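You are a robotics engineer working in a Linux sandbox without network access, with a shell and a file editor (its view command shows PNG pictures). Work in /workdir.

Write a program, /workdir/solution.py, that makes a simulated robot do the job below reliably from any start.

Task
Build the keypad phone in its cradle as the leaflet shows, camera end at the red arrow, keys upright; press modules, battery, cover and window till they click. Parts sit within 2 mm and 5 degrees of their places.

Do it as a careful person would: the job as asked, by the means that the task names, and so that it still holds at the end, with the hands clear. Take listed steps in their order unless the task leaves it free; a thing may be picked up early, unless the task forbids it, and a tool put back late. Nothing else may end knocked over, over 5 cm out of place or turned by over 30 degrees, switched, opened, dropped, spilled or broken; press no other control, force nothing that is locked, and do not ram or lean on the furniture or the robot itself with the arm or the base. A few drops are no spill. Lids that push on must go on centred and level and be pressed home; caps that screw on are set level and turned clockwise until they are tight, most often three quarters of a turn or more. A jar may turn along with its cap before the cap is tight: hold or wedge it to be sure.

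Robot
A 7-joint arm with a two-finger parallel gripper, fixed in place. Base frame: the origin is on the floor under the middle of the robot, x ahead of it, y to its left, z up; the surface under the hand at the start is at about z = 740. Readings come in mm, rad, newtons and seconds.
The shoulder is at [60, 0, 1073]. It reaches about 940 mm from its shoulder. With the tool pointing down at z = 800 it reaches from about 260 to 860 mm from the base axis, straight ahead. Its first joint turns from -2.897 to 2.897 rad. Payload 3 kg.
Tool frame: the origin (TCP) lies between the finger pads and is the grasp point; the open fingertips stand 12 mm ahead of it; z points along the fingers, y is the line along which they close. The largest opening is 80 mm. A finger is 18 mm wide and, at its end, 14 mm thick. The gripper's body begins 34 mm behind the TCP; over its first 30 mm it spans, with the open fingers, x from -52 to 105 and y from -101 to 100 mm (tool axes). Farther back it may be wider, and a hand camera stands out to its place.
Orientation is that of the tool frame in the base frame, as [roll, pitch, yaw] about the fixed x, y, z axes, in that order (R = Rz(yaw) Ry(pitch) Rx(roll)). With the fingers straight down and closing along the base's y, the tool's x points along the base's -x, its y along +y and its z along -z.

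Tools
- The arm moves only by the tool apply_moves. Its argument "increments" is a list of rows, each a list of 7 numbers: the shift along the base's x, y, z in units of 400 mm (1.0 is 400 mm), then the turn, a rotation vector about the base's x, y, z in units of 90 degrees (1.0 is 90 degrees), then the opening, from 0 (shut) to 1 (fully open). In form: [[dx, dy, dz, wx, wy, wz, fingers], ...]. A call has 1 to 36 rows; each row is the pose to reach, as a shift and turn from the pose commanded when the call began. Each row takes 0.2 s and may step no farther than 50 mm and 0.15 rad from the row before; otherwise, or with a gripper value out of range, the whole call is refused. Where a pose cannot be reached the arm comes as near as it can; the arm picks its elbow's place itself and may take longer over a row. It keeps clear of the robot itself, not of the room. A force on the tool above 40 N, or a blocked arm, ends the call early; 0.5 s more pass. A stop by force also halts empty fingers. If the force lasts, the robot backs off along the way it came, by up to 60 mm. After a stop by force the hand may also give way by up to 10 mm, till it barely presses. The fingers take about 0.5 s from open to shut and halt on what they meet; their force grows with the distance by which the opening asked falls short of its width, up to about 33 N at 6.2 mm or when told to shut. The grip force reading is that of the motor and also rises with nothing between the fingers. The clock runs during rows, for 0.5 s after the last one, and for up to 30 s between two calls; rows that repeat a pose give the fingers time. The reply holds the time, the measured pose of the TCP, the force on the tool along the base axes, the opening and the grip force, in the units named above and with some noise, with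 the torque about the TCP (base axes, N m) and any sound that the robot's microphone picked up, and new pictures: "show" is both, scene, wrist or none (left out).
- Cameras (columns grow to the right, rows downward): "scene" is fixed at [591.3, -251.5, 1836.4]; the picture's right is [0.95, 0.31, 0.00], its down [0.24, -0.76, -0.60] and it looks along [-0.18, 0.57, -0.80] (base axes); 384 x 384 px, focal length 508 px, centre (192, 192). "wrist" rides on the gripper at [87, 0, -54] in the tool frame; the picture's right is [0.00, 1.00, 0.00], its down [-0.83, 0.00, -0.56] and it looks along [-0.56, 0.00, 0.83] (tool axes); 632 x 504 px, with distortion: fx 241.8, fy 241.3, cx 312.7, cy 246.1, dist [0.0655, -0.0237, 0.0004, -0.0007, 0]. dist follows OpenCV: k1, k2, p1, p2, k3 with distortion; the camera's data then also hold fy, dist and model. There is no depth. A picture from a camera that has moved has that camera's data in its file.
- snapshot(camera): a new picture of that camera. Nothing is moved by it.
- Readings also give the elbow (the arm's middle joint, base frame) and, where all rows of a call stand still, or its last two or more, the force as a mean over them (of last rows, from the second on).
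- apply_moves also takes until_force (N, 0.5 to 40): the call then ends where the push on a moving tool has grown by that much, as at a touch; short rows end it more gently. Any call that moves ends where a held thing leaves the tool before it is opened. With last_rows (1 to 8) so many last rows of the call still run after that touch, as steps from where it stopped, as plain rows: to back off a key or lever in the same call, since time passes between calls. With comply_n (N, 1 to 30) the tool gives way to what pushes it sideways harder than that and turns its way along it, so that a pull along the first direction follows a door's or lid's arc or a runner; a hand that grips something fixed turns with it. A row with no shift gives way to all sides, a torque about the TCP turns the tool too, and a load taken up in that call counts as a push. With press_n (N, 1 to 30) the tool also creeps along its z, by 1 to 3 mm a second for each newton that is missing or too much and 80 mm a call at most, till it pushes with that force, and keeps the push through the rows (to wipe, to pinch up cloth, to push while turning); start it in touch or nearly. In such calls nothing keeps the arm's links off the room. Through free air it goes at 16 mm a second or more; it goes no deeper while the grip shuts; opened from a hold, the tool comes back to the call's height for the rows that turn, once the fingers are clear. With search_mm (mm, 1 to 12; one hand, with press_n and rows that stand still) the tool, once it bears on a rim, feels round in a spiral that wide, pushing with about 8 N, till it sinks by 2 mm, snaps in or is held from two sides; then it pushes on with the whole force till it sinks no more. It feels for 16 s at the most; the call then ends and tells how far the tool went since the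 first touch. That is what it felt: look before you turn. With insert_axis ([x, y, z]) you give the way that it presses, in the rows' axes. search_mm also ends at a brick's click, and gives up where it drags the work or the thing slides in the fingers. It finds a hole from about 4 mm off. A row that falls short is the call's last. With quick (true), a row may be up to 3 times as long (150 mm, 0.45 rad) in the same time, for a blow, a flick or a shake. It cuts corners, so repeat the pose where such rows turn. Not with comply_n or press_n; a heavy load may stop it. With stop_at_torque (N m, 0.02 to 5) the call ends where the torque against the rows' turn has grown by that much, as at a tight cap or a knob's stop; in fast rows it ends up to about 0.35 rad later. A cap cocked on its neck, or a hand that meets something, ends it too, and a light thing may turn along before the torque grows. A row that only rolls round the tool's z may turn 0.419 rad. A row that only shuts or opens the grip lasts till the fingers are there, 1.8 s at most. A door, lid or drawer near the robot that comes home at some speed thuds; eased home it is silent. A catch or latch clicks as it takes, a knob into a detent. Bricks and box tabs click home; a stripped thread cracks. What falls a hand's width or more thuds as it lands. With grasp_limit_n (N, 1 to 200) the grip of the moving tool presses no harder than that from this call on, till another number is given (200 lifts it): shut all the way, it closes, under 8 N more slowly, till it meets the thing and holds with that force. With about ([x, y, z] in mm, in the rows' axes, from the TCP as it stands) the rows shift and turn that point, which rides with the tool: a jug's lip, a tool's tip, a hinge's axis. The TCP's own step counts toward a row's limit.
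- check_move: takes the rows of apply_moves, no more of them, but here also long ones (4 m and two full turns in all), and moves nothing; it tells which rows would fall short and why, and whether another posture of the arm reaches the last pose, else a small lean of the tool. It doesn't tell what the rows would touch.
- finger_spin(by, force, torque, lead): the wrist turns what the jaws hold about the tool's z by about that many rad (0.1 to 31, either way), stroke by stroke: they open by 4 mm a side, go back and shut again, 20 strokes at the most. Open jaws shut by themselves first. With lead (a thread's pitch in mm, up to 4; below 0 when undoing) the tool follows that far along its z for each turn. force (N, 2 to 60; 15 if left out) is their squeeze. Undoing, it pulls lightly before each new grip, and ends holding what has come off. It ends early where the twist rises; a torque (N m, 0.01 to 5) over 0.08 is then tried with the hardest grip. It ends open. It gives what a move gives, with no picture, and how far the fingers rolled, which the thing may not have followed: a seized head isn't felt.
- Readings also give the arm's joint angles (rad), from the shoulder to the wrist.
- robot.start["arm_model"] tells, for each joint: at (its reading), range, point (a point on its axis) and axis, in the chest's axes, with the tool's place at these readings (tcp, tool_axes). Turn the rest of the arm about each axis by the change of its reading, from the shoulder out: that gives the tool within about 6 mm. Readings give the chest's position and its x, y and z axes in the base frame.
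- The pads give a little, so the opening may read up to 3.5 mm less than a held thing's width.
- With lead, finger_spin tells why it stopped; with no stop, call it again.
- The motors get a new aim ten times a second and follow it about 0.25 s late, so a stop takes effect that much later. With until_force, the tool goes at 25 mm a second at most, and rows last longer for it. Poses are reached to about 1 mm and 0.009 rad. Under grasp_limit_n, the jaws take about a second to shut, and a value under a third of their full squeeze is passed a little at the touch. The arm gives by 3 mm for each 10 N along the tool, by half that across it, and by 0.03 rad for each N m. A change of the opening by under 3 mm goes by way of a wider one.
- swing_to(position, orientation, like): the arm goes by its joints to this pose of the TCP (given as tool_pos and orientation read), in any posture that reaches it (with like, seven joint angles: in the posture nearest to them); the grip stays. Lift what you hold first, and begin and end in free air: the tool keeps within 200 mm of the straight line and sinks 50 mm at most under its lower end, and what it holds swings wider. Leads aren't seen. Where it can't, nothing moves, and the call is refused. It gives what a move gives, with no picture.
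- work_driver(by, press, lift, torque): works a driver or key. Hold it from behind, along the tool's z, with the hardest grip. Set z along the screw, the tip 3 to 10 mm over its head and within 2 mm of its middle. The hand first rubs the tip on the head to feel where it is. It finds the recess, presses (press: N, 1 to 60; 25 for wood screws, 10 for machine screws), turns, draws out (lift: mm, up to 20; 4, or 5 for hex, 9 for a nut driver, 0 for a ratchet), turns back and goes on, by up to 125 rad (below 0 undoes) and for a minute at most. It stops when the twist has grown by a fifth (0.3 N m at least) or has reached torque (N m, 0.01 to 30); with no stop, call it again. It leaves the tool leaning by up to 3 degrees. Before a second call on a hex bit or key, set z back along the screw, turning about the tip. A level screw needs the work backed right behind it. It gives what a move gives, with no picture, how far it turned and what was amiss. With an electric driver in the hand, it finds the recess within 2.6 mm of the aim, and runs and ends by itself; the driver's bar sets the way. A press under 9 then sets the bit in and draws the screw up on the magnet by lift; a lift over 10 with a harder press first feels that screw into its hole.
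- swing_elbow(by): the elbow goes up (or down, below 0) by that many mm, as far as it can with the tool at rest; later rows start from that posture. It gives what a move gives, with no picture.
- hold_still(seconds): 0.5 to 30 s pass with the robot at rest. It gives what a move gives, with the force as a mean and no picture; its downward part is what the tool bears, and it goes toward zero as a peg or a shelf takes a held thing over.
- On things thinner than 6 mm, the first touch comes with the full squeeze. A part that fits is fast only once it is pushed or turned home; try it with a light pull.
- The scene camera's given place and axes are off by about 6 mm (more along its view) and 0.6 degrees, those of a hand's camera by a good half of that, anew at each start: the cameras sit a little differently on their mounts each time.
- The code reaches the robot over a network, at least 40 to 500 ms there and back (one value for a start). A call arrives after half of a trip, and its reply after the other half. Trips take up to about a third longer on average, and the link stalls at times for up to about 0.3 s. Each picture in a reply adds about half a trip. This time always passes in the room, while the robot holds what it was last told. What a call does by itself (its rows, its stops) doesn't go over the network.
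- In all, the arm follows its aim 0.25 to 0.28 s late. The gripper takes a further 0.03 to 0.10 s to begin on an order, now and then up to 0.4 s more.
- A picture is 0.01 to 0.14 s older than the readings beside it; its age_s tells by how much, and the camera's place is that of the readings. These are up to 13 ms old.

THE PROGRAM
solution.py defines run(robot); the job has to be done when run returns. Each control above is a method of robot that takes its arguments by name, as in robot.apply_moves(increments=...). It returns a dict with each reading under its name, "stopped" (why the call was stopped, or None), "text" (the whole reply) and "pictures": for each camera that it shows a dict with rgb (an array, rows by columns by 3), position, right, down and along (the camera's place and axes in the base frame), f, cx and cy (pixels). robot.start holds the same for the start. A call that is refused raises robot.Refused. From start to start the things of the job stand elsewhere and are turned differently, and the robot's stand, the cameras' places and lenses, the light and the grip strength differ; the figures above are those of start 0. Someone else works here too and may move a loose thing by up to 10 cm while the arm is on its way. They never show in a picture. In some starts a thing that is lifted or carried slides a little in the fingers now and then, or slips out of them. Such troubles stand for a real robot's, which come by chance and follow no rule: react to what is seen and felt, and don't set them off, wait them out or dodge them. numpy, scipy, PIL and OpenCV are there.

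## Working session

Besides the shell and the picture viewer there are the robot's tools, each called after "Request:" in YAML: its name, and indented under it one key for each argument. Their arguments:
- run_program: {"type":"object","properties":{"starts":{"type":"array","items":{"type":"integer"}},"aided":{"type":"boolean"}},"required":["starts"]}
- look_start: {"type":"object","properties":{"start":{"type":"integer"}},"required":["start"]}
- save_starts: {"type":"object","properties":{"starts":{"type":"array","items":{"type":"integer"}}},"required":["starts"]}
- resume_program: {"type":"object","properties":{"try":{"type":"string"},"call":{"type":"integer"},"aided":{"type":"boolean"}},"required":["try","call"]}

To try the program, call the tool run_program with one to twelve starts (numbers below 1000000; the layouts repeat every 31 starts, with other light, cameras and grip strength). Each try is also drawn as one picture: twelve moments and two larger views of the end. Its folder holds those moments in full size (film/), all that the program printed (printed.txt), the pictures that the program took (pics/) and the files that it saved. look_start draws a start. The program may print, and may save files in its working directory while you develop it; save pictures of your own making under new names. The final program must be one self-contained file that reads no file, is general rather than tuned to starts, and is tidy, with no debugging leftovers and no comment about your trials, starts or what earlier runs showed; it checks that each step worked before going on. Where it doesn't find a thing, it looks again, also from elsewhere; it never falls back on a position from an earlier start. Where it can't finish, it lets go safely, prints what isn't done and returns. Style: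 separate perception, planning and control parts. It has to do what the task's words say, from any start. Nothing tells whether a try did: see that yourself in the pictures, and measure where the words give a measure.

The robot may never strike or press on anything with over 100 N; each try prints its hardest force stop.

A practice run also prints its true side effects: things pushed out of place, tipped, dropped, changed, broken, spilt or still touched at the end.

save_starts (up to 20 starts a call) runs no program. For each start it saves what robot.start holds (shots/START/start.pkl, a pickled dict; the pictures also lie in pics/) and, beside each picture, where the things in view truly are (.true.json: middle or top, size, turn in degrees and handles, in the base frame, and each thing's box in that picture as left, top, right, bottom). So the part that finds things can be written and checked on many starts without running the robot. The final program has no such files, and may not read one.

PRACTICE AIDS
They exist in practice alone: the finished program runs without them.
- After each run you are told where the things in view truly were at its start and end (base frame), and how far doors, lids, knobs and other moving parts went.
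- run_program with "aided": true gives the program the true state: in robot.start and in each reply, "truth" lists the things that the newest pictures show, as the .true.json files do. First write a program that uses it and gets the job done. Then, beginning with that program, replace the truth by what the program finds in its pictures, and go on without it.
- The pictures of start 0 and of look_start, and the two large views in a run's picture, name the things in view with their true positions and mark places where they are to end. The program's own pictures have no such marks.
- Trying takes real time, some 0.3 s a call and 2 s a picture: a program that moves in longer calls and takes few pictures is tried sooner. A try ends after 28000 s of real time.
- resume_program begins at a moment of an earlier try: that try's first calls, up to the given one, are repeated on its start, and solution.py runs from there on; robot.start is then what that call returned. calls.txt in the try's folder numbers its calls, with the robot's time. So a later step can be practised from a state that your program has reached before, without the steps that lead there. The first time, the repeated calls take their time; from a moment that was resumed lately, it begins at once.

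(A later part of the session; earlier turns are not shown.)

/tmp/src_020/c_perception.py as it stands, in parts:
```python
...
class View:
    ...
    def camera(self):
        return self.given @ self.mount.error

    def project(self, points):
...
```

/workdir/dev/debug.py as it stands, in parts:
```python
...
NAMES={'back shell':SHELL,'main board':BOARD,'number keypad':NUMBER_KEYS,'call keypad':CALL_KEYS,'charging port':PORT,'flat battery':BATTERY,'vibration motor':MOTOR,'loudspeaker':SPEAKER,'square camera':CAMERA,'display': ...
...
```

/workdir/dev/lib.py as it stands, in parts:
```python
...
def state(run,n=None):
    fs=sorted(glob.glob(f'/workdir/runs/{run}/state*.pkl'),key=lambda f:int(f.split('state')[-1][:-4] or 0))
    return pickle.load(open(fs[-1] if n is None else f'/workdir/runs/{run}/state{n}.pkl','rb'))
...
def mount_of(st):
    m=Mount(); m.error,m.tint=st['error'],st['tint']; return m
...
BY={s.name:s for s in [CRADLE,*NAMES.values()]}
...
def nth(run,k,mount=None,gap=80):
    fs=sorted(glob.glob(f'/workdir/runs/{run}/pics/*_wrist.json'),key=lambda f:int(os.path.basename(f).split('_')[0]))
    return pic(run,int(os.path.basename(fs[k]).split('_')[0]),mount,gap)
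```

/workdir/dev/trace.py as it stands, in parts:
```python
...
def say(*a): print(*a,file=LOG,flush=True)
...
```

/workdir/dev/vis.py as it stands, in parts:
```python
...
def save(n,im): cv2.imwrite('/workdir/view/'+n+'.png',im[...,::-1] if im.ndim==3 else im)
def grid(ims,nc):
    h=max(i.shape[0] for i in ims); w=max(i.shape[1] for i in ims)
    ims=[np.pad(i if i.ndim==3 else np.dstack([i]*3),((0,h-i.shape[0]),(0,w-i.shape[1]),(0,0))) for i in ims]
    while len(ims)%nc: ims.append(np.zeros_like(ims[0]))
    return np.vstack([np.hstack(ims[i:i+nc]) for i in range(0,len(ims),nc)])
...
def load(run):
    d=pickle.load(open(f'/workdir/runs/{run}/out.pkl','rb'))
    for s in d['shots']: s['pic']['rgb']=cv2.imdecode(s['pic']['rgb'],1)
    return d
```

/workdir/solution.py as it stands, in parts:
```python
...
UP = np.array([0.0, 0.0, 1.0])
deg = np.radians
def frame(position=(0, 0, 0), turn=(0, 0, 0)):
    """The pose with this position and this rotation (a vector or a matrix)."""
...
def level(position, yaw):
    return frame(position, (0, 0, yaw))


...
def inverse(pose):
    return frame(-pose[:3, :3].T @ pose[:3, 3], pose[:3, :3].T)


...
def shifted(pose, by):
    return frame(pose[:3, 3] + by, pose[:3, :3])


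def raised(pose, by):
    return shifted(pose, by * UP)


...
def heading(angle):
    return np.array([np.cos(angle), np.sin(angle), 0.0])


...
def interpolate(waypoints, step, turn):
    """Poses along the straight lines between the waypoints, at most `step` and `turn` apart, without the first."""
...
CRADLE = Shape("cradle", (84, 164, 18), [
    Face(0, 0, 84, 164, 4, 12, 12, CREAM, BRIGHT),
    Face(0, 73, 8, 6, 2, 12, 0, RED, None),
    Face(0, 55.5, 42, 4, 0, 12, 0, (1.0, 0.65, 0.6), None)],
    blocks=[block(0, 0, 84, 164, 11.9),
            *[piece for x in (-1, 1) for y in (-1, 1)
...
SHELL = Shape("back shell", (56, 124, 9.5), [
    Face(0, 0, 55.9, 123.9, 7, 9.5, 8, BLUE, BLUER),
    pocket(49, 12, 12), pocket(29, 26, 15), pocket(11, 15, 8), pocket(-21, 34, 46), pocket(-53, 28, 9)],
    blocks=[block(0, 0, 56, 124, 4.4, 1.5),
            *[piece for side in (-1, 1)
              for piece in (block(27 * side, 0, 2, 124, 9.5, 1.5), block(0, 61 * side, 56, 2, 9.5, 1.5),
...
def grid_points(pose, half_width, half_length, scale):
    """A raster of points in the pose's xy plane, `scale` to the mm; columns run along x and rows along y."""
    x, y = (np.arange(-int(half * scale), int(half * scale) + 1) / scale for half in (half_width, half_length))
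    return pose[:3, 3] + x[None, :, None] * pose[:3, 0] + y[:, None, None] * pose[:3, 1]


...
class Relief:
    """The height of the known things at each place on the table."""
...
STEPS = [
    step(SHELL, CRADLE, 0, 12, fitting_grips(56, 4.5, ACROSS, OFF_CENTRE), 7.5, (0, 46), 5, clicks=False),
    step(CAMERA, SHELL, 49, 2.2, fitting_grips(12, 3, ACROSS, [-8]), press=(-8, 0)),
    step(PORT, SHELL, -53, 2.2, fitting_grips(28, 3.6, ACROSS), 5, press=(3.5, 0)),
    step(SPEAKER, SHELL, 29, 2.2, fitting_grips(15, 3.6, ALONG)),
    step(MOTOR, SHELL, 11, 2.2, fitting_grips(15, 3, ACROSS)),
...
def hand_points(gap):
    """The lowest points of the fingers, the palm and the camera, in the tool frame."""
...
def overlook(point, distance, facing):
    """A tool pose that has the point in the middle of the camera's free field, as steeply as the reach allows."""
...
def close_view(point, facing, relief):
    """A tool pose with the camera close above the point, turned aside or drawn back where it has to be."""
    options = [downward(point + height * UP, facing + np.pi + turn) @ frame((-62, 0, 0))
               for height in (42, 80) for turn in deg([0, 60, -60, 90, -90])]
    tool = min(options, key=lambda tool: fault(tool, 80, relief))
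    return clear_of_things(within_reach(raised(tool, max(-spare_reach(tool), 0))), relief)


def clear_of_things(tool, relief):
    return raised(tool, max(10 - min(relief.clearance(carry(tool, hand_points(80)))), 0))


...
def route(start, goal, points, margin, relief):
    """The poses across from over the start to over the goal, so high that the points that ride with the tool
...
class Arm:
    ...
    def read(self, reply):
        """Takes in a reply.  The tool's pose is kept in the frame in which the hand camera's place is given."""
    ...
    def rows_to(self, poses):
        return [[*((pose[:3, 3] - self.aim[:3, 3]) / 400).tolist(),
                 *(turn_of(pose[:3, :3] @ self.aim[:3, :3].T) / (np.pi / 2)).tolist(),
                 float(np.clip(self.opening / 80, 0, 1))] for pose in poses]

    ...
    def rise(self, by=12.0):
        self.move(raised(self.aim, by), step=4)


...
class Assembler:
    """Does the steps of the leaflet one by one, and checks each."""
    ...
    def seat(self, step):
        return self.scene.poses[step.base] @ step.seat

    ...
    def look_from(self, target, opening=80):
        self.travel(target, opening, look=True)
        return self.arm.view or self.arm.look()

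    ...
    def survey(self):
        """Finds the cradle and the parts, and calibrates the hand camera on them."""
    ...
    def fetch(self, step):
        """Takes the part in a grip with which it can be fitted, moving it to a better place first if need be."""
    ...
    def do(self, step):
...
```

View /workdir/view/a.png

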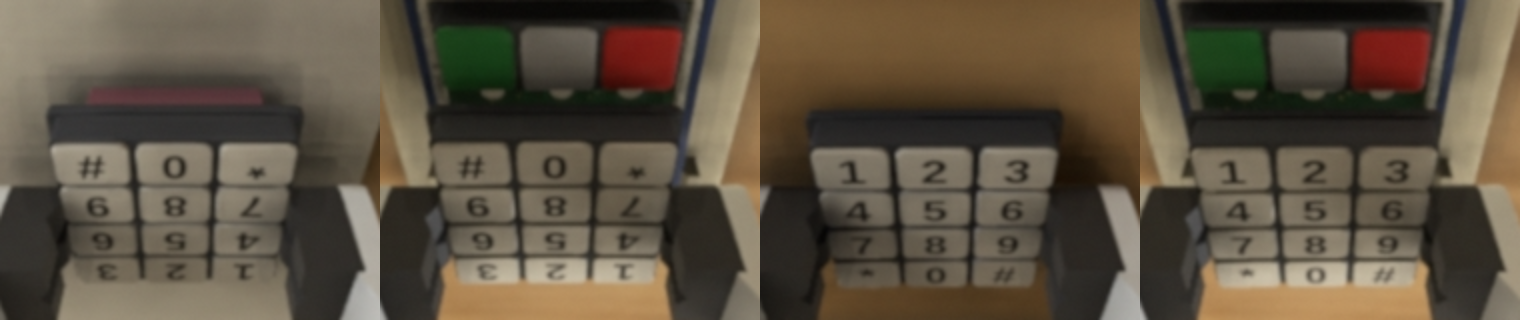

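```bash
cd /workdir; cat > dev/drops.py <<'E'

def nominal(s,shape):
    if shape in (CRADLE,SHELL): return s.scene.poses[shape]
    st=[x for x in STEPS if x.shape is shape][0]; return nominal(s,st.base)@st.seat
Assembler.seat=lambda s,st: nominal(s,st.base)@st.seat
def _run(r):
    A=Assembler(r); arm=A.arm
    if not A.survey() or not A.do(STEPS[0]): return
    rng=np.random.default_rng(int(r.start['pictures']['scene']['rgb'].sum())); out=[]
    for step in STEPS[1:]:
        sh=step.shape; name=[k for k,s in NAMES.items() if s is sh][0]
        if not A.fetch(step): continue
        hold=A.hold; target=raised(A.seat(step),step.entry+6.5)@inverse(hold.pose)
        points=np.vstack([hand_points(round(arm.gap)),grid_points(hold.pose,*(sh.size[:2]/2+4),.25).reshape(-1,3)])
        poses=route(arm.aim,target,points,6,Relief(A.scene,[sh]))
        rows=interpolate([arm.aim,poses[0],poses[0],*poses[3:-1:3],poses[-1],poses[-1],target],25,.13)[:33]
        k=rng.integers(3,max(len(rows)-1,4)); rows=rows[:k+2]; inc=arm.rows_to(rows)
        arm.opening=arm.gap+8
        for row in inc[k:]: row[6]=min(arm.opening/80,1)
        arm.read(r.apply_moves(increments=inc)); arm.aim=arm.tool; A.hold=None
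        path=[p@hold.pose for p in rows]; p=np.r_[path[max(k-1,0)][:2,3],A.scene.table]; del A.scene.poses[sh]
        arm.rise(40); first=SPY.pics
        for turn,side in ((0,0),(deg(50),60)):
            A.look_from(clear_of_things(shifted(overlook(p,180,A.scene.facing+turn),side*heading(A.scene.facing-np.pi/2)),Relief(A.scene)))
        t=SPY.T[name]; c=np.r_[t['centre'][:2],t['foot_top_z'][0]]
        v=close_view(c,A.scene.facing,Relief(A.scene)); A.look_from(v); A.look_from(v@frame((45,0,0)))
        t=SPY.T[name]
        out.append(dict(name=sh.name,truth=t,path=path,k=k,first=first,poses={k.name:v for k,v in A.scene.poses.items()}))
        say('DROP',name,t); pickle.dump(out,open('drops.pkl','wb'))
        A.scene.poses[sh]=level(c+UP*max(t['foot_top_z'][1]-t['foot_top_z'][0]-sh.size[2],0),deg(t['yaw']))
E
cat src/*.py dev/debug.py dev/trace.py dev/drops.py > solution.py; python -c "import ast;ast.parse(open('solution.py').read())"; python - <<'E'
import json,glob
print(json.load(open(glob.glob('/workdir/shots/0/pics/*wrist.true.json')[0]))[:2] if glob.glob('/workdir/shots/0/pics/*wrist.true.json') else glob.glob('/workdir/shots/0/*/*'))
E
```

```text
Traceback (most recent call last):
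  File "<stdin>", line 2, in <module>
KeyError: slice(None, 2, None)
```

Request:
run_program:
  starts: [31,33,35,37,39,42,44,46,48,50]
  aided: true

```text
start 31: the program ran to its end; ended at 502 s after 198 calls; force stops 0; side effects: none; picture: runs/022_start31/film.png
truly, at the start (base frame, mm): back shell middle [387.0, 632.0, 751.0], turned -57.0 degrees; main board middle [327.0, 724.0, 756.0], turned -57.0 degrees; number keypad middle [428.0, 326.0, 758.0], turned -40.0 degrees; call keypad middle [501.0, 265.0, 758.0], turned -40.0 degrees; charging port middle [186.0, 592.0, 756.0], turned -57.0 degrees; flat battery middle [252.0, 545.0, 757.0], turned -57.0 degrees; vibration motor middle [148.0, 650.0, 756.0], turned -57.0 degrees; loudspeaker middle [237.0, 624.0, 756.0], turned -57.0 degrees; square camera middle [199.0, 683.0, 756.0], turned -57.0 degrees; display middle [541.0, 336.0, 757.0], turned -40.0 degrees; earpiece middle [591.0, 294.0, 757.0], turned -40.0 degrees; front cover middle [510.0, 449.0, 750.0], turned -58.0 degrees; screen window middle [620.0, 400.0, 755.0], turned -40.0 degrees; parts board middle [540.0, 356.0, 747.0], turned -40.0 degrees
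truly, at the end (base frame, mm): back shell middle [453.0, 524.0, 758.0], turned -45.0 degrees; main board middle [390.0, 624.0, 750.0], turned -51.0 degrees; number keypad middle [429.0, 351.0, 758.0], turned -40.0 degrees; call keypad middle [469.0, 437.0, 749.0], turned -55.0 degrees; charging port middle [332.0, 523.0, 742.0], turned -50.0 degrees; flat battery middle [276.0, 534.0, 753.0], turned -58.0 degrees; vibration motor middle [460.0, 531.0, 758.0], turned -44.0 degrees; loudspeaker middle [343.0, 588.0, 747.0], turned -51.0 degrees; display middle [490.0, 498.0, 754.0], turned -37.0 degrees; earpiece middle [550.0, 416.0, 748.0], turned 131.0 degrees; front cover middle [445.0, 503.0, 766.0], turned -47.0 degrees; screen window middle [547.0, 471.0, 746.0], turned -42.0 degrees; parts board middle [540.0, 356.0, 747.0], turned -40.0 degrees; leaflet middle [663.0, 692.0, 873.0], turned -44.0 degrees; parts board middle [287.0, 647.0, 747.0], turned -57.0 degrees
truly, parts that move: light switch rocker turns from -7 (shut) to 7 (open) degrees: 7 at the start, 7 to 7 on the way, 7 at the end

start 33: the program ran to its end; ended at 1316 s after 600 calls; force stops 0; side effects: none; picture: runs/022_start33/film.png
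truly, at the start (base frame, mm): back shell middle [354.0, 720.0, 751.0], turned -65.0 degrees; main board middle [272.0, 814.0, 756.0], turned -50.0 degrees; number keypad middle [399.0, 446.0, 758.0], turned -42.0 degrees; call keypad middle [469.0, 383.0, 758.0], turned -42.0 degrees; charging port middle [150.0, 664.0, 756.0], turned -50.0 degrees; flat battery middle [221.0, 626.0, 757.0], turned -50.0 degrees; vibration motor middle [104.0, 717.0, 756.0], turned -50.0 degrees; loudspeaker middle [196.0, 703.0, 756.0], turned -50.0 degrees; square camera middle [150.0, 756.0, 756.0], turned -50.0 degrees; display middle [512.0, 452.0, 757.0], turned -42.0 degrees; earpiece middle [560.0, 408.0, 757.0], turned -42.0 degrees; front cover middle [693.0, 495.0, 748.0], turned 140.0 degrees; screen window middle [594.0, 513.0, 755.0], turned -42.0 degrees; parts board middle [243.0, 732.0, 747.0], turned -50.0 degrees; parts board middle [512.0, 472.0, 747.0], turned -42.0 degrees
truly, at the end (base frame, mm): back shell middle [417.0, 629.0, 758.0], turned -45.0 degrees; main board middle [390.0, 661.0, 759.0], turned -33.0 degrees; number keypad middle [338.0, 526.0, 744.0], turned -45.0 degrees; call keypad middle [441.0, 509.0, 749.0], turned -45.0 degrees; charging port middle [387.0, 601.0, 757.0], turned -55.0 degrees; flat battery middle [250.0, 636.0, 754.0], turned -44.0 degrees; loudspeaker middle [271.0, 687.0, 747.0], turned -48.0 degrees; square camera middle [208.0, 739.0, 747.0], turned -49.0 degrees; display middle [474.0, 559.0, 748.0], turned 45.0 degrees; earpiece middle [515.0, 520.0, 748.0], turned -43.0 degrees; front cover middle [339.0, 732.0, 750.0], turned 135.0 degrees; screen window middle [536.0, 565.0, 746.0], turned -44.0 degrees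; parts board middle [512.0, 473.0, 747.0], turned -42.0 degrees; leaflet middle [572.0, 844.0, 873.0], turned -39.0 degrees; parts board middle [242.0, 734.0, 747.0], turned -50.0 degrees
truly, parts that move: light switch rocker turns from -7 (shut) to 7 (open) degrees: 7 at the start, 7 to 7 on the way, 7 at the end

start 35: the program ran to its end; ended at 727 s after 323 calls; force stops 0; side effects: none; picture: runs/022_start35/film.png
truly, at the start (base frame, mm): back shell middle [257.0, 806.0, 750.0], turned -34.0 degrees; main board middle [309.0, 740.0, 756.0], turned -41.0 degrees; number keypad middle [415.0, 353.0, 758.0], turned -50.0 degrees; call keypad middle [476.0, 280.0, 758.0], turned -50.0 degrees; charging port middle [212.0, 573.0, 756.0], turned -41.0 degrees; flat battery middle [288.0, 547.0, 757.0], turned -41.0 degrees; loudspeaker middle [251.0, 618.0, 756.0], turned -41.0 degrees; display middle [528.0, 343.0, 757.0], turned -50.0 degrees; earpiece middle [569.0, 293.0, 757.0], turned -50.0 degrees; front cover middle [540.0, 504.0, 749.0], turned 134.0 degrees; screen window middle [617.0, 391.0, 755.0], turned -50.0 degrees; parts board middle [531.0, 362.0, 747.0], turned -50.0 degrees
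truly, at the end (base frame, mm): back shell middle [452.0, 524.0, 758.0], turned -45.0 degrees; main board middle [364.0, 657.0, 747.0], turned -42.0 degrees; number keypad middle [420.0, 442.0, 757.0], turned -43.0 degrees; call keypad middle [452.0, 507.0, 763.0], turned -46.0 degrees; charging port middle [377.0, 489.0, 756.0], turned -99.0 degrees; flat battery middle [355.0, 529.0, 743.0], turned -42.0 degrees; loudspeaker middle [296.0, 603.0, 747.0], turned -41.0 degrees; square camera middle [474.0, 563.0, 758.0], turned 20.0 degrees; display middle [524.0, 357.0, 757.0], turned -50.0 degrees; earpiece middle [551.0, 357.0, 748.0], turned -49.0 degrees; front cover middle [458.0, 520.0, 769.0], turned -44.0 degrees; screen window middle [531.0, 475.0, 746.0], turned 46.0 degrees; parts board middle [531.0, 363.0, 747.0], turned -50.0 degrees; leaflet middle [659.0, 701.0, 873.0], turned -43.0 degrees; parts board middle [293.0, 655.0, 747.0], turned -41.0 degrees
truly, parts that move: light switch rocker turns from -7 (shut) to 7 (open) degrees: 7 at the start, 7 to 7 on the way, 7 at the end

start 37: the program ran to its end; ended at 578 s after 206 calls; force stops 1, the hardest at 40 N; side effects: none; picture: runs/022_start37/film.png
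truly, at the start (base frame, mm): back shell middle [466.0, 625.0, 751.0], turned -50.0 degrees; main board middle [394.0, 709.0, 756.0], turned -50.0 degrees; number keypad middle [539.0, 335.0, 758.0], turned -45.0 degrees; call keypad middle [606.0, 268.0, 758.0], turned -45.0 degrees; charging port middle [272.0, 559.0, 756.0], turned -50.0 degrees; flat battery middle [344.0, 522.0, 757.0], turned -50.0 degrees; vibration motor middle [227.0, 613.0, 756.0], turned -50.0 degrees; loudspeaker middle [318.0, 598.0, 756.0], turned -50.0 degrees; square camera middle [273.0, 652.0, 756.0], turned -50.0 degrees; display middle [652.0, 336.0, 757.0], turned -45.0 degrees; front cover middle [639.0, 440.0, 750.0], turned -59.0 degrees; screen window middle [737.0, 393.0, 755.0], turned -45.0 degrees
truly, at the end (base frame, mm): back shell middle [524.0, 523.0, 758.0], turned -45.0 degrees; main board middle [519.0, 527.0, 763.0], turned -44.0 degrees; number keypad middle [519.0, 422.0, 744.0], turned -45.0 degrees; call keypad middle [547.0, 447.0, 744.0], turned -45.0 degrees; flat battery middle [396.0, 517.0, 748.0], turned -49.0 degrees; loudspeaker middle [405.0, 578.0, 747.0], turned -47.0 degrees; display middle [557.0, 520.0, 764.0], turned -41.0 degrees; earpiece middle [599.0, 485.0, 743.0], turned -45.0 degrees; front cover middle [524.0, 523.0, 772.0], turned -45.0 degrees; screen window middle [545.0, 543.0, 778.0], turned -45.0 degrees; leaflet middle [720.0, 698.0, 873.0], turned -48.0 degrees; parts board middle [365.0, 628.0, 747.0], turned -50.0 degrees; parts board middle [653.0, 356.0, 747.0], turned -45.0 degrees

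start 39: the program ran to its end; ended at 486 s after 184 calls; force stops 0; side effects: none; picture: runs/022_start39/film.png
truly, at the start (base frame, mm): back shell middle [373.0, 649.0, 751.0], turned -44.0 degrees; main board middle [294.0, 726.0, 756.0], turned -44.0 degrees; number keypad middle [420.0, 387.0, 758.0], turned -44.0 degrees; call keypad middle [488.0, 321.0, 758.0], turned -44.0 degrees; charging port middle [187.0, 565.0, 756.0], turned -44.0 degrees; flat battery middle [261.0, 535.0, 757.0], turned -44.0 degrees; vibration motor middle [136.0, 614.0, 756.0], turned -44.0 degrees; loudspeaker middle [229.0, 608.0, 756.0], turned -44.0 degrees; square camera middle [178.0, 657.0, 756.0], turned -44.0 degrees; display middle [533.0, 388.0, 757.0], turned -44.0 degrees; earpiece middle [579.0, 343.0, 757.0], turned -44.0 degrees; front cover middle [539.0, 509.0, 750.0], turned -44.0 degrees; screen window middle [617.0, 446.0, 755.0], turned -44.0 degrees; parts board middle [273.0, 642.0, 747.0], turned -44.0 degrees
truly, at the end (base frame, mm): back shell middle [417.0, 559.0, 758.0], turned -45.0 degrees; main board middle [355.0, 644.0, 750.0], turned -46.0 degrees; number keypad middle [392.0, 534.0, 762.0], turned -45.0 degrees; call keypad middle [476.0, 362.0, 749.0], turned -45.0 degrees; charging port middle [329.0, 508.0, 742.0], turned 179.0 degrees; flat battery middle [282.0, 531.0, 755.0], turned -44.0 degrees; loudspeaker middle [344.0, 593.0, 747.0], turned -45.0 degrees; display middle [469.0, 514.0, 746.0], turned -45.0 degrees; front cover middle [460.0, 553.0, 761.0], turned -40.0 degrees; screen window middle [599.0, 458.0, 753.0], turned -45.0 degrees; parts board middle [534.0, 408.0, 747.0], turned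 -44.0 degrees; leaflet middle [559.0, 786.0, 873.0], turned -40.0 degrees; parts board middle [273.0, 642.0, 747.0], turned -44.0 degrees

start 42: the program ran to its end; ended at 746 s after 300 calls; force stops 0; side effects: none; picture: runs/022_start42/film.png
truly, at the start (base frame, mm): back shell middle [454.0, 699.0, 751.0], turned -45.0 degrees; main board middle [377.0, 777.0, 756.0], turned -45.0 degrees; number keypad middle [488.0, 435.0, 758.0], turned -51.0 degrees; call keypad middle [547.0, 361.0, 758.0], turned -51.0 degrees; charging port middle [267.0, 618.0, 756.0], turned -45.0 degrees; flat battery middle [341.0, 586.0, 757.0], turned -45.0 degrees; vibration motor middle [217.0, 668.0, 756.0], turned -45.0 degrees; loudspeaker middle [309.0, 661.0, 756.0], turned -45.0 degrees; square camera middle [260.0, 710.0, 756.0], turned -45.0 degrees; display middle [600.0, 423.0, 757.0], turned -51.0 degrees; earpiece middle [640.0, 372.0, 757.0], turned -51.0 degrees; front cover middle [603.0, 539.0, 750.0], turned -32.0 degrees; screen window middle [691.0, 469.0, 755.0], turned -51.0 degrees; parts board middle [354.0, 694.0, 747.0], turned -45.0 degrees; parts board middle [604.0, 442.0, 747.0], turned -51.0 degrees
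truly, at the end (base frame, mm): back shell middle [523.0, 594.0, 758.0], turned -45.0 degrees; main board middle [522.0, 596.0, 765.0], turned -45.0 degrees; number keypad middle [488.0, 516.0, 758.0], turned -43.0 degrees; call keypad middle [528.0, 526.0, 754.0], turned -70.0 degrees; display middle [581.0, 518.0, 748.0], turned -33.0 degrees; front cover middle [533.0, 590.0, 770.0], turned -39.0 degrees; screen window middle [611.0, 554.0, 746.0], turned -45.0 degrees; parts board middle [603.0, 442.0, 747.0], turned -51.0 degrees; leaflet middle [660.0, 830.0, 873.0], turned -43.0 degrees; parts board middle [353.0, 695.0, 747.0], turned -45.0 degrees

start 44: the program ran to its end; ended at 517 s after 186 calls; force stops 0; side effects: none; picture: runs/022_start44/film.png
truly, at the start (base frame, mm): back shell middle [446.0, 549.0, 751.0], turned -47.0 degrees; main board middle [371.0, 630.0, 756.0], turned -47.0 degrees; number keypad middle [534.0, 264.0, 758.0], turned -38.0 degrees; call keypad middle [609.0, 206.0, 758.0], turned -38.0 degrees; charging port middle [256.0, 475.0, 756.0], turned -47.0 degrees; flat battery middle [329.0, 440.0, 757.0], turned -47.0 degrees; vibration motor middle [208.0, 526.0, 756.0], turned -47.0 degrees; loudspeaker middle [300.0, 516.0, 756.0], turned -47.0 degrees; square camera middle [252.0, 567.0, 756.0], turned -47.0 degrees; display middle [646.0, 278.0, 757.0], turned -38.0 degrees; front cover middle [639.0, 399.0, 750.0], turned -38.0 degrees; screen window middle [724.0, 345.0, 755.0], turned -38.0 degrees; parts board middle [346.0, 547.0, 747.0], turned -47.0 degrees; parts board middle [645.0, 298.0, 747.0], turned -38.0 degrees
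truly, at the end (base frame, mm): back shell middle [523.0, 453.0, 758.0], turned -45.0 degrees; main board middle [452.0, 535.0, 747.0], turned -46.0 degrees; number keypad middle [501.0, 420.0, 765.0], turned -44.0 degrees; call keypad middle [523.0, 448.0, 760.0], turned -45.0 degrees; charging port middle [372.0, 389.0, 742.0], turned 158.0 degrees; flat battery middle [361.0, 434.0, 753.0], turned -31.0 degrees; vibration motor middle [257.0, 516.0, 747.0], turned -46.0 degrees; loudspeaker middle [326.0, 511.0, 747.0], turned -47.0 degrees; square camera middle [365.0, 539.0, 747.0], turned -46.0 degrees; display middle [597.0, 337.0, 748.0], turned -38.0 degrees; earpiece middle [663.0, 301.0, 748.0], turned -57.0 degrees; front cover middle [576.0, 427.0, 759.0], turned -41.0 degrees; screen window middle [587.0, 440.0, 765.0], turned -43.0 degrees; parts board middle [645.0, 298.0, 747.0], turned -38.0 degrees; leaflet middle [668.0, 677.0, 873.0], turned -47.0 degrees; parts board middle [346.0, 547.0, 747.0], turned -47.0 degrees
truly, parts that move: light switch rocker turns from -7 (shut) to 7 (open) degrees: 7 at the start, 7 to 7 on the way, 7 at the end

start 46: the program ran to its end; ended at 803 s after 328 calls; force stops 1, the hardest at 40 N; side effects: none; picture: runs/022_start46/film.png
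truly, at the start (base frame, mm): back shell middle [316.0, 675.0, 751.0], turned -41.0 degrees; main board middle [225.0, 718.0, 756.0], turned -36.0 degrees; number keypad middle [354.0, 349.0, 758.0], turned -51.0 degrees; call keypad middle [414.0, 275.0, 758.0], turned -51.0 degrees; charging port middle [142.0, 543.0, 756.0], turned -36.0 degrees; flat battery middle [221.0, 524.0, 757.0], turned -36.0 degrees; vibration motor middle [86.0, 584.0, 756.0], turned -36.0 degrees; loudspeaker middle [177.0, 592.0, 756.0], turned -36.0 degrees; square camera middle [121.0, 632.0, 756.0], turned -36.0 degrees; display middle [467.0, 337.0, 757.0], turned -51.0 degrees; front cover middle [442.0, 433.0, 750.0], turned 146.0 degrees; screen window middle [557.0, 384.0, 755.0], turned -51.0 degrees
truly, at the end (base frame, mm): back shell middle [382.0, 524.0, 758.0], turned -45.0 degrees; main board middle [250.0, 685.0, 752.0], turned -36.0 degrees; number keypad middle [356.0, 497.0, 762.0], turned -44.0 degrees; call keypad middle [453.0, 483.0, 761.0], turned 43.0 degrees; flat battery middle [296.0, 519.0, 751.0], turned -42.0 degrees; loudspeaker middle [400.0, 547.0, 757.0], turned -46.0 degrees; display middle [420.0, 492.0, 752.0], turned -40.0 degrees; earpiece middle [459.0, 452.0, 748.0], turned -94.0 degrees; front cover middle [397.0, 499.0, 768.0], turned -90.0 degrees; screen window middle [502.0, 443.0, 746.0], turned 45.0 degrees; parts board middle [471.0, 358.0, 747.0], turned -51.0 degrees; leaflet middle [588.0, 690.0, 873.0], turned -50.0 degrees; parts board middle [216.0, 632.0, 747.0], turned -36.0 degrees
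truly, parts that move: light switch rocker turns from -7 (shut) to 7 (open) degrees: 7 at the start, 7 to 7 on the way, 7 at the end

start 48: the program ran to its end; ended at 623 s after 276 calls; force stops 1, the hardest at 40 N; side effects: none; picture: runs/022_start48/film.png
truly, at the start (base frame, mm): back shell middle [291.0, 670.0, 751.0], turned 104.0 degrees; main board middle [186.0, 730.0, 756.0], turned -44.0 degrees; number keypad middle [319.0, 414.0, 758.0], turned -57.0 degrees; call keypad middle [370.0, 334.0, 758.0], turned -57.0 degrees; charging port middle [78.0, 569.0, 756.0], turned -44.0 degrees; flat battery middle [153.0, 538.0, 757.0], turned -44.0 degrees; vibration motor middle [28.0, 618.0, 756.0], turned -44.0 degrees; loudspeaker middle [120.0, 612.0, 756.0], turned -44.0 degrees; square camera middle [70.0, 661.0, 756.0], turned -44.0 degrees; display middle [429.0, 390.0, 757.0], turned -57.0 degrees; earpiece middle [464.0, 336.0, 757.0], turned -57.0 degrees; front cover middle [461.0, 506.0, 750.0], turned -57.0 degrees; screen window middle [524.0, 428.0, 755.0], turned -57.0 degrees; parts board middle [435.0, 409.0, 747.0], turned -57.0 degrees; parts board middle [164.0, 646.0, 747.0], turned -44.0 degrees
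truly, at the end (base frame, mm): back shell middle [346.0, 559.0, 758.0], turned -45.0 degrees; main board middle [254.0, 656.0, 747.0], turned -44.0 degrees; number keypad middle [322.0, 532.0, 767.0], turned -44.0 degrees; charging port middle [193.0, 544.0, 747.0], turned -45.0 degrees; flat battery middle [243.0, 540.0, 743.0], turned -45.0 degrees; loudspeaker middle [146.0, 610.0, 747.0], turned -44.0 degrees; square camera middle [117.0, 650.0, 747.0], turned -44.0 degrees; display middle [385.0, 523.0, 752.0], turned -45.0 degrees; earpiece middle [430.0, 481.0, 748.0], turned 59.0 degrees; front cover middle [347.0, 559.0, 771.0], turned -45.0 degrees; screen window middle [475.0, 478.0, 746.0], turned 45.0 degrees; parts board middle [434.0, 409.0, 747.0], turned -57.0 degrees; leaflet middle [564.0, 740.0, 873.0], turned -45.0 degrees; parts board middle [164.0, 646.0, 747.0], turned -44.0 degrees
truly, parts that move: light switch rocker turns from -7 (shut) to 7 (open) degrees: 7 at the start, 7 to 7 on the way, 7 at the end

start 50: the program ran to its end; ended at 661 s after 279 calls; force stops 0; side effects: none; picture: runs/022_start50/film.png
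truly, at the start (base frame, mm): back shell middle [413.0, 669.0, 751.0], turned -54.0 degrees; main board middle [349.0, 758.0, 756.0], turned -54.0 degrees; number keypad middle [483.0, 369.0, 758.0], turned -42.0 degrees; call keypad middle [553.0, 305.0, 758.0], turned -42.0 degrees; flat battery middle [284.0, 575.0, 757.0], turned -54.0 degrees; loudspeaker middle [264.0, 653.0, 756.0], turned -54.0 degrees; display middle [596.0, 374.0, 757.0], turned -42.0 degrees; earpiece middle [644.0, 331.0, 757.0], turned -42.0 degrees; front cover middle [597.0, 495.0, 750.0], turned -42.0 degrees; screen window middle [678.0, 435.0, 755.0], turned -42.0 degrees; parts board middle [596.0, 394.0, 747.0], turned -42.0 degrees
truly, at the end (base frame, mm): back shell middle [488.0, 558.0, 758.0], turned -45.0 degrees; main board middle [486.0, 561.0, 765.0], turned -45.0 degrees; number keypad middle [464.0, 528.0, 768.0], turned -45.0 degrees; call keypad middle [510.0, 472.0, 748.0], turned -44.0 degrees; flat battery middle [418.0, 577.0, 743.0], turned -39.0 degrees; loudspeaker middle [359.0, 625.0, 747.0], turned -51.0 degrees; display middle [447.0, 529.0, 777.0], turned -46.0 degrees; earpiece middle [480.0, 514.0, 775.0], turned -47.0 degrees; front cover middle [489.0, 556.0, 772.0], turned -45.0 degrees; screen window middle [587.0, 514.0, 746.0], turned -45.0 degrees; parts board middle [597.0, 395.0, 747.0], turned -42.0 degrees; leaflet middle [682.0, 741.0, 873.0], turned -45.0 degrees; parts board middle [313.0, 679.0, 747.0], turned -54.0 degrees
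truly, parts that move: light switch rocker turns from -7 (shut) to 7 (open) degrees: 7 at the start, 7 to 7 on the way, 7 at the end
```

```bash
cd /workdir; export OMP_NUM_THREADS=1 OPENBLAS_NUM_THREADS=1; cat > dev/t33.py <<'E'
from lib import *
from collections import defaultdict
D=defaultdict(list)
for d in sorted(glob.glob('/workdir/runs/022_*')):
    for e in pickle.load(open(d+'/drops.pkl','rb')):
        t=e['truth']; back=np.linalg.norm(e['path'][-1][:2,3]-t['centre'][:2])
        D[e['name']].append('%d%s'%(t['tilt'],'' if back<70 else '(%d)'%back))
for k,v in D.items(): print(k,' '.join(v))
print(t)
E
cd dev; python t33.py; cd ..; grep -h -B3 "force" runs/022_start{37,46,48}/log.txt | grep -v DROP | cut -c1-200 | head -30; for s in 33 35 42 46; do echo "== $s"; grep -c "grasp False" runs/022_start$s/log.txt; done
```

```text
camera 0 0 15 0 0 0 0 0(73) 0 90
charging port 0 170 90 90 0 43 0 0 0 0
loudspeaker 0 0 0 0 0 0 0(221) 5 0 0
vibration motor 0 0 0 0 53 0 0 0 0 0
battery 21 17 0 0 26 0 18 14 0 0
main board 3 25 0 8 3 2 0 11 0 5
earpiece 180 0 0 0 13 0 0 0 90 0
display 32 0 10 9 15 18 25 14 0
call keypad 14 11 0 0 27 0 5 16 10
number keypad 23 23 0 5 27 0 5 17 4
front cover 3 6 2 19 11 19 16 10 5
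screen window 0 0 2 20 19
{'name': 'front cover', 'centre': [489.0, 556.0, 772.0], 'size': [56.0, 124.0, 10.0], 'yaw': -45.0, 'tilt': 5, 'foot_top_z': [762.0, 783.0]}
   #10 stopped in row 11: the force on the tool changed by as much as was asked; the commanded pose now lies on the row's line, as far along as the tool got
--
185/94 grasp True (736.9 392.6 753.3 y-44.8 t0.0) gap37.2 m0.49 [0.17 0.27 0.02 | -0.6 2.3 -1.1] free m0.97 [0.96 0.01 0.11 | -3.2 -0.8 -0.1]
185/94 choose_spot (651.9 459.4 744.3 y-44.9 t0.0)
192/94 bear_down  f2.1/2 z+6.20 side -0.1 -0.2
   #194 stopped in row 2: the force on the tool passed its limit at 40 N (the readings are from after the stop); the commanded pose is now the measured one
--
   #10 stopped in row 12: the force on the tool changed by as much as was asked; the commanded pose now lies on the row's line, as far along as the tool got
--
259/106 grasp True (501.1 443.8 745.0 y44.9 t0.0) gap37.0 m0.24 [0.33 0.26 -0.12 | 2.7 3.6 -14.5] free m0.74 [2.17 0.14 0.12 | -37.5 -15.7 -3.2]
259/106 choose_spot (501.7 442.8 745.0 y45.0 t0.0)
270/106 bear_down  f2.2/2 z+2.90 side 1.8 -0.8
   #272 stopped in row 2: the force on the tool passed its limit at 40 N (the readings are from after the stop); the commanded pose is now the measured one
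--
   #10 stopped in row 12: the force on the tool changed by as much as was asked; the commanded pose now lies on the row's line, as far along as the tool got
--
263/109 grasp True (473.7 478.6 744.8 y44.4 t0.0) gap37.3 m0.39 [-0.10 0.31 -0.20 | -0.2 1.1 -1.6] free m0.75 [2.16 0.09 0.07 | -41.5 -23.2 -8.5]
263/109 choose_spot (474.4 479.6 744.8 y45.0 t0.0)
273/109 bear_down  f2.3/2 z+3.30 side -0.4 -0.2
   #275 stopped in row 1: the force on the tool passed its limit at 40 N (the readings are from after the stop); the commanded pose is now the measured one
== 33
0
== 35
0
== 42
0
== 46
1
```

```bash
cd /workdir; grep -v DROP runs/022_start48/log.txt | tail -24 | cut -c1-200; echo; grep -v DROP runs/022_start37/log.txt | tail -14 | cut -c1-200
```

```text
196/97 choose_spot (474.4 479.6 744.8 y45.0 t0.0)
204/97 bear_down  f2.2/2 z+3.50 side -0.6 -0.2
208/98 recognise screen window (475.1 479.5 744.3 y45.1 t0.0) -> (475.0 479.5 744.8 y45.2 t0.0) m1.00 T[475.0, 479.0] y45.0 t0 z[745.0, 747.0]
208/98 choose_grip at(-0 -0 0.7) yaw180 lean0 room3.0 False
212/100 grasp True (475.0 479.5 744.8 y45.2 t0.0) gap37.3 m0.34 [1.07 0.01 0.00 | -0.1 2.2 12.0] free m0.88 [0.71 -0.05 0.20 | 20.6 -13.0 -9.9]
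212/100 choose_spot (474.4 479.6 744.8 y45.0 t0.0)
223/100 bear_down  f2.6/2 z+3.50 side -0.1 -0.6
227/101 recognise screen window (474.1 479.3 744.3 y45.0 t0.0) -> (473.8 478.4 744.8 y44.3 t0.0) m1.00 T[474.0, 478.0] y44.0 t0 z[745.0, 747.0]
227/101 choose_grip at(-0 -0 0.7) yaw180 lean0 room3.0 False
231/103 grasp True (473.8 478.5 744.8 y44.3 t0.0) gap37.2 m0.52 [-0.48 -0.04 0.13 | -0.9 -0.5 -1.8] free m1.00 [0.52 -0.01 0.15 | 1.3 -5.7 -0.7]
231/103 choose_spot (474.4 479.6 744.8 y45.0 t0.0)
240/103 bear_down  f3.0/2 z+3.60 side 0.1 -0.8
244/104 recognise screen window (474.4 479.8 744.3 y44.9 t0.0) -> (475.0 479.2 744.8 y44.9 t0.0) m0.98 T[475.0, 478.0] y45.0 t0 z[745.0, 747.0]
244/104 choose_grip at(-0 -0 0.7) yaw180 lean0 room3.0 False
250/106 grasp True (475.1 479.1 744.8 y44.9 t0.0) gap37.1 m0.37 [-0.20 -0.02 -0.16 | -0.3 -0.6 6.1] free m0.92 [0.76 -0.03 0.20 | 11.1 -9.8 -7.0]
250/106 choose_spot (474.4 479.6 744.8 y45.0 t0.0)
   #256 stopped in row 3: the held thing left the tool; the commanded pose is now the measured one
256/106 bear_down  f0.8/2 z+5.00 side 0.0 -0.1
259/107 recognise screen window (474.0 478.9 745.8 y44.8 t0.0) -> (473.7 478.6 744.8 y44.4 t0.0) m1.00 T[474.0, 478.0] y45.0 t0 z[745.0, 747.0]
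259/107 choose_grip at(-0 -0 0.7) yaw180 lean0 room3.0 False
263/109 grasp True (473.7 478.6 744.8 y44.4 t0.0) gap37.3 m0.39 [-0.10 0.31 -0.20 | -0.2 1.1 -1.6] free m0.75 [2.16 0.09 0.07 | -41.5 -23.2 -8.5]
263/109 choose_spot (474.4 479.6 744.8 y45.0 t0.0)
273/109 bear_down  f2.3/2 z+3.30 side -0.4 -0.2
   #275 stopped in row 1: the force on the tool passed its limit at 40 N (the readings are from after the stop); the commanded pose is now the measured one

155/78 choose_grip at(0 -0 4.0) yaw-90 lean0 room3.0 True
160/80 grasp True (539.3 335.0 753.3 y-44.7 t0.0) gap40.9 m0.73 [-0.21 0.24 -0.08 | 0.0 1.3 0.3] free m0.85 [-0.01 0.42 0.02 | 15.2 -1.0 0.8]
167/85 recognise front cover (639.2 440.3 743.8 y-59.3 t0.8) -> (638.9 440.4 744.3 y-59.4 t0.0) m1.00 T[639.0, 440.0] y-59.0 t0 z[745.0, 755.0]
167/85 choose_grip at(0 -0 4.0) yaw-90 lean0 room3.0 True
174/87 grasp True (639.1 440.3 744.1 y-59.1 t0.2) gap55.7 m0.64 [-0.33 0.29 0.17 | -4.8 0.5 -6.1] free m0.99 [0.02 0.21 0.14 | -5.2 1.5 -1.2]
181/92 recognise screen window (737.4 392.5 753.0 y-45.0 t0.1) -> (736.8 392.5 753.3 y-44.7 t0.0) m0.99 T[737.0, 393.0] y-45.0 t0 z[754.0, 756.0]
181/92 choose_grip at(-0 -0 -2.0) yaw180 lean0 room3.0 False
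185/94 grasp True (736.9 392.6 753.3 y-44.8 t0.0) gap37.2 m0.49 [0.17 0.27 0.02 | -0.6 2.3 -1.1] free m0.97 [0.96 0.01 0.11 | -3.2 -0.8 -0.1]
185/94 choose_spot (651.9 459.4 744.3 y-44.9 t0.0)
192/94 bear_down  f2.1/2 z+6.20 side -0.1 -0.2
   #194 stopped in row 2: the force on the tool passed its limit at 40 N (the readings are from after the stop); the commanded pose is now the measured one
196/95 recognise screen window (650.8 458.8 746.5 y-44.7 t0.0) -> (650.6 458.2 744.3 y-44.6 t0.0) m1.00 T[650.0, 458.0] y-45.0 t0 z[745.0, 747.0]
196/95 choose_grip at(0 -0 0.4) yaw-90 lean0 room3.0 True
200/97 grasp True (650.6 458.2 744.3 y-44.7 t0.0) gap43.1 m0.79 [-0.25 0.70 -0.07 | 1.4 -3.3 -1.7] free m1.00 [-0.01 0.20 0.15 | 5.6 0.4 0.5]
```

```bash
cd /workdir; export OMP_NUM_THREADS=1 OPENBLAS_NUM_THREADS=1; cat >> dev/lib.py <<'E'
def drops(pattern='022_*'):
    for d in sorted(glob.glob('/workdir/runs/'+pattern)):
        run=os.path.basename(d); st=state(run,None if 0 else min(int(f.split('state')[-1][:-4]) for f in glob.glob(d+'/state*.pkl'))); m=mount_of(st)
        for e in pickle.load(open(d+'/drops.pkl','rb')):
            e['run']=run; e['st']=dict(st,poses=e['poses']); e['mount']=m; e['shape']=BY[e['name']]
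            e['views']=lambda e=e:[nth(e['run'],e['first']+k+1,e['mount']) for k in range(4)]
            yield e
def crop(v,c,r,size=180):
    q=v.project(np.array(c,float)); d=np.linalg.norm(v.camera[:3,3]-c); s=size/2/(r*v.focal[0]/d)
    return cv2.warpAffine(v.rgb,np.array([[s,0,size/2-s*q[0]],[0,s,size/2-s*q[1]]]),(size,size),flags=cv2.INTER_CUBIC)
E
cat > dev/t34.py <<'E'
from lib import *
ims=[]
for e in drops():
    t=e['truth']
    if t['tilt']>40:
        print(e['run'],e['name'],t); vs=e['views']()
        ims+=[crop(v,t['centre'],24) for v in vs]
save('a',grid(ims,8))
E
cd dev; python t34.py
```

```text
022_start31 earpiece {'name': 'earpiece', 'centre': [550.0, 416.0, 748.0], 'size': [16.0, 6.0, 5.0], 'yaw': 131.0, 'tilt': 180, 'foot_top_z': [745.0, 750.0]}
022_start33 charging port {'name': 'charging port', 'centre': [387.0, 601.0, 757.0], 'size': [28.0, 9.0, 5.0], 'yaw': -55.0, 'tilt': 170, 'foot_top_z': [754.0, 761.0]}
022_start35 charging port {'name': 'charging port', 'centre': [377.0, 489.0, 756.0], 'size': [28.0, 9.0, 5.0], 'yaw': -99.0, 'tilt': 90, 'foot_top_z': [752.0, 761.0]}
022_start37 charging port {'name': 'charging port', 'centre': [292.0, 568.0, 749.0], 'size': [28.0, 9.0, 5.0], 'yaw': -39.0, 'tilt': 90, 'foot_top_z': [745.0, 754.0]}
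022_start39 vibration motor {'name': 'vibration motor', 'centre': [394.0, 570.0, 761.0], 'size': [15.0, 8.0, 5.0], 'yaw': -45.0, 'tilt': 53, 'foot_top_z': [754.0, 769.0]}
022_start42 charging port {'name': 'charging port', 'centre': [327.0, 606.0, 756.0], 'size': [28.0, 9.0, 5.0], 'yaw': -55.0, 'tilt': 43, 'foot_top_z': [745.0, 768.0]}
022_start48 earpiece {'name': 'earpiece', 'centre': [430.0, 481.0, 748.0], 'size': [16.0, 6.0, 5.0], 'yaw': 59.0, 'tilt': 90, 'foot_top_z': [745.0, 751.0]}
022_start50 camera {'name': 'square camera', 'centre': [499.0, 598.0, 760.0], 'size': [12.0, 12.0, 5.0], 'yaw': 2.0, 'tilt': 90, 'foot_top_z': [754.0, 766.0]}
```

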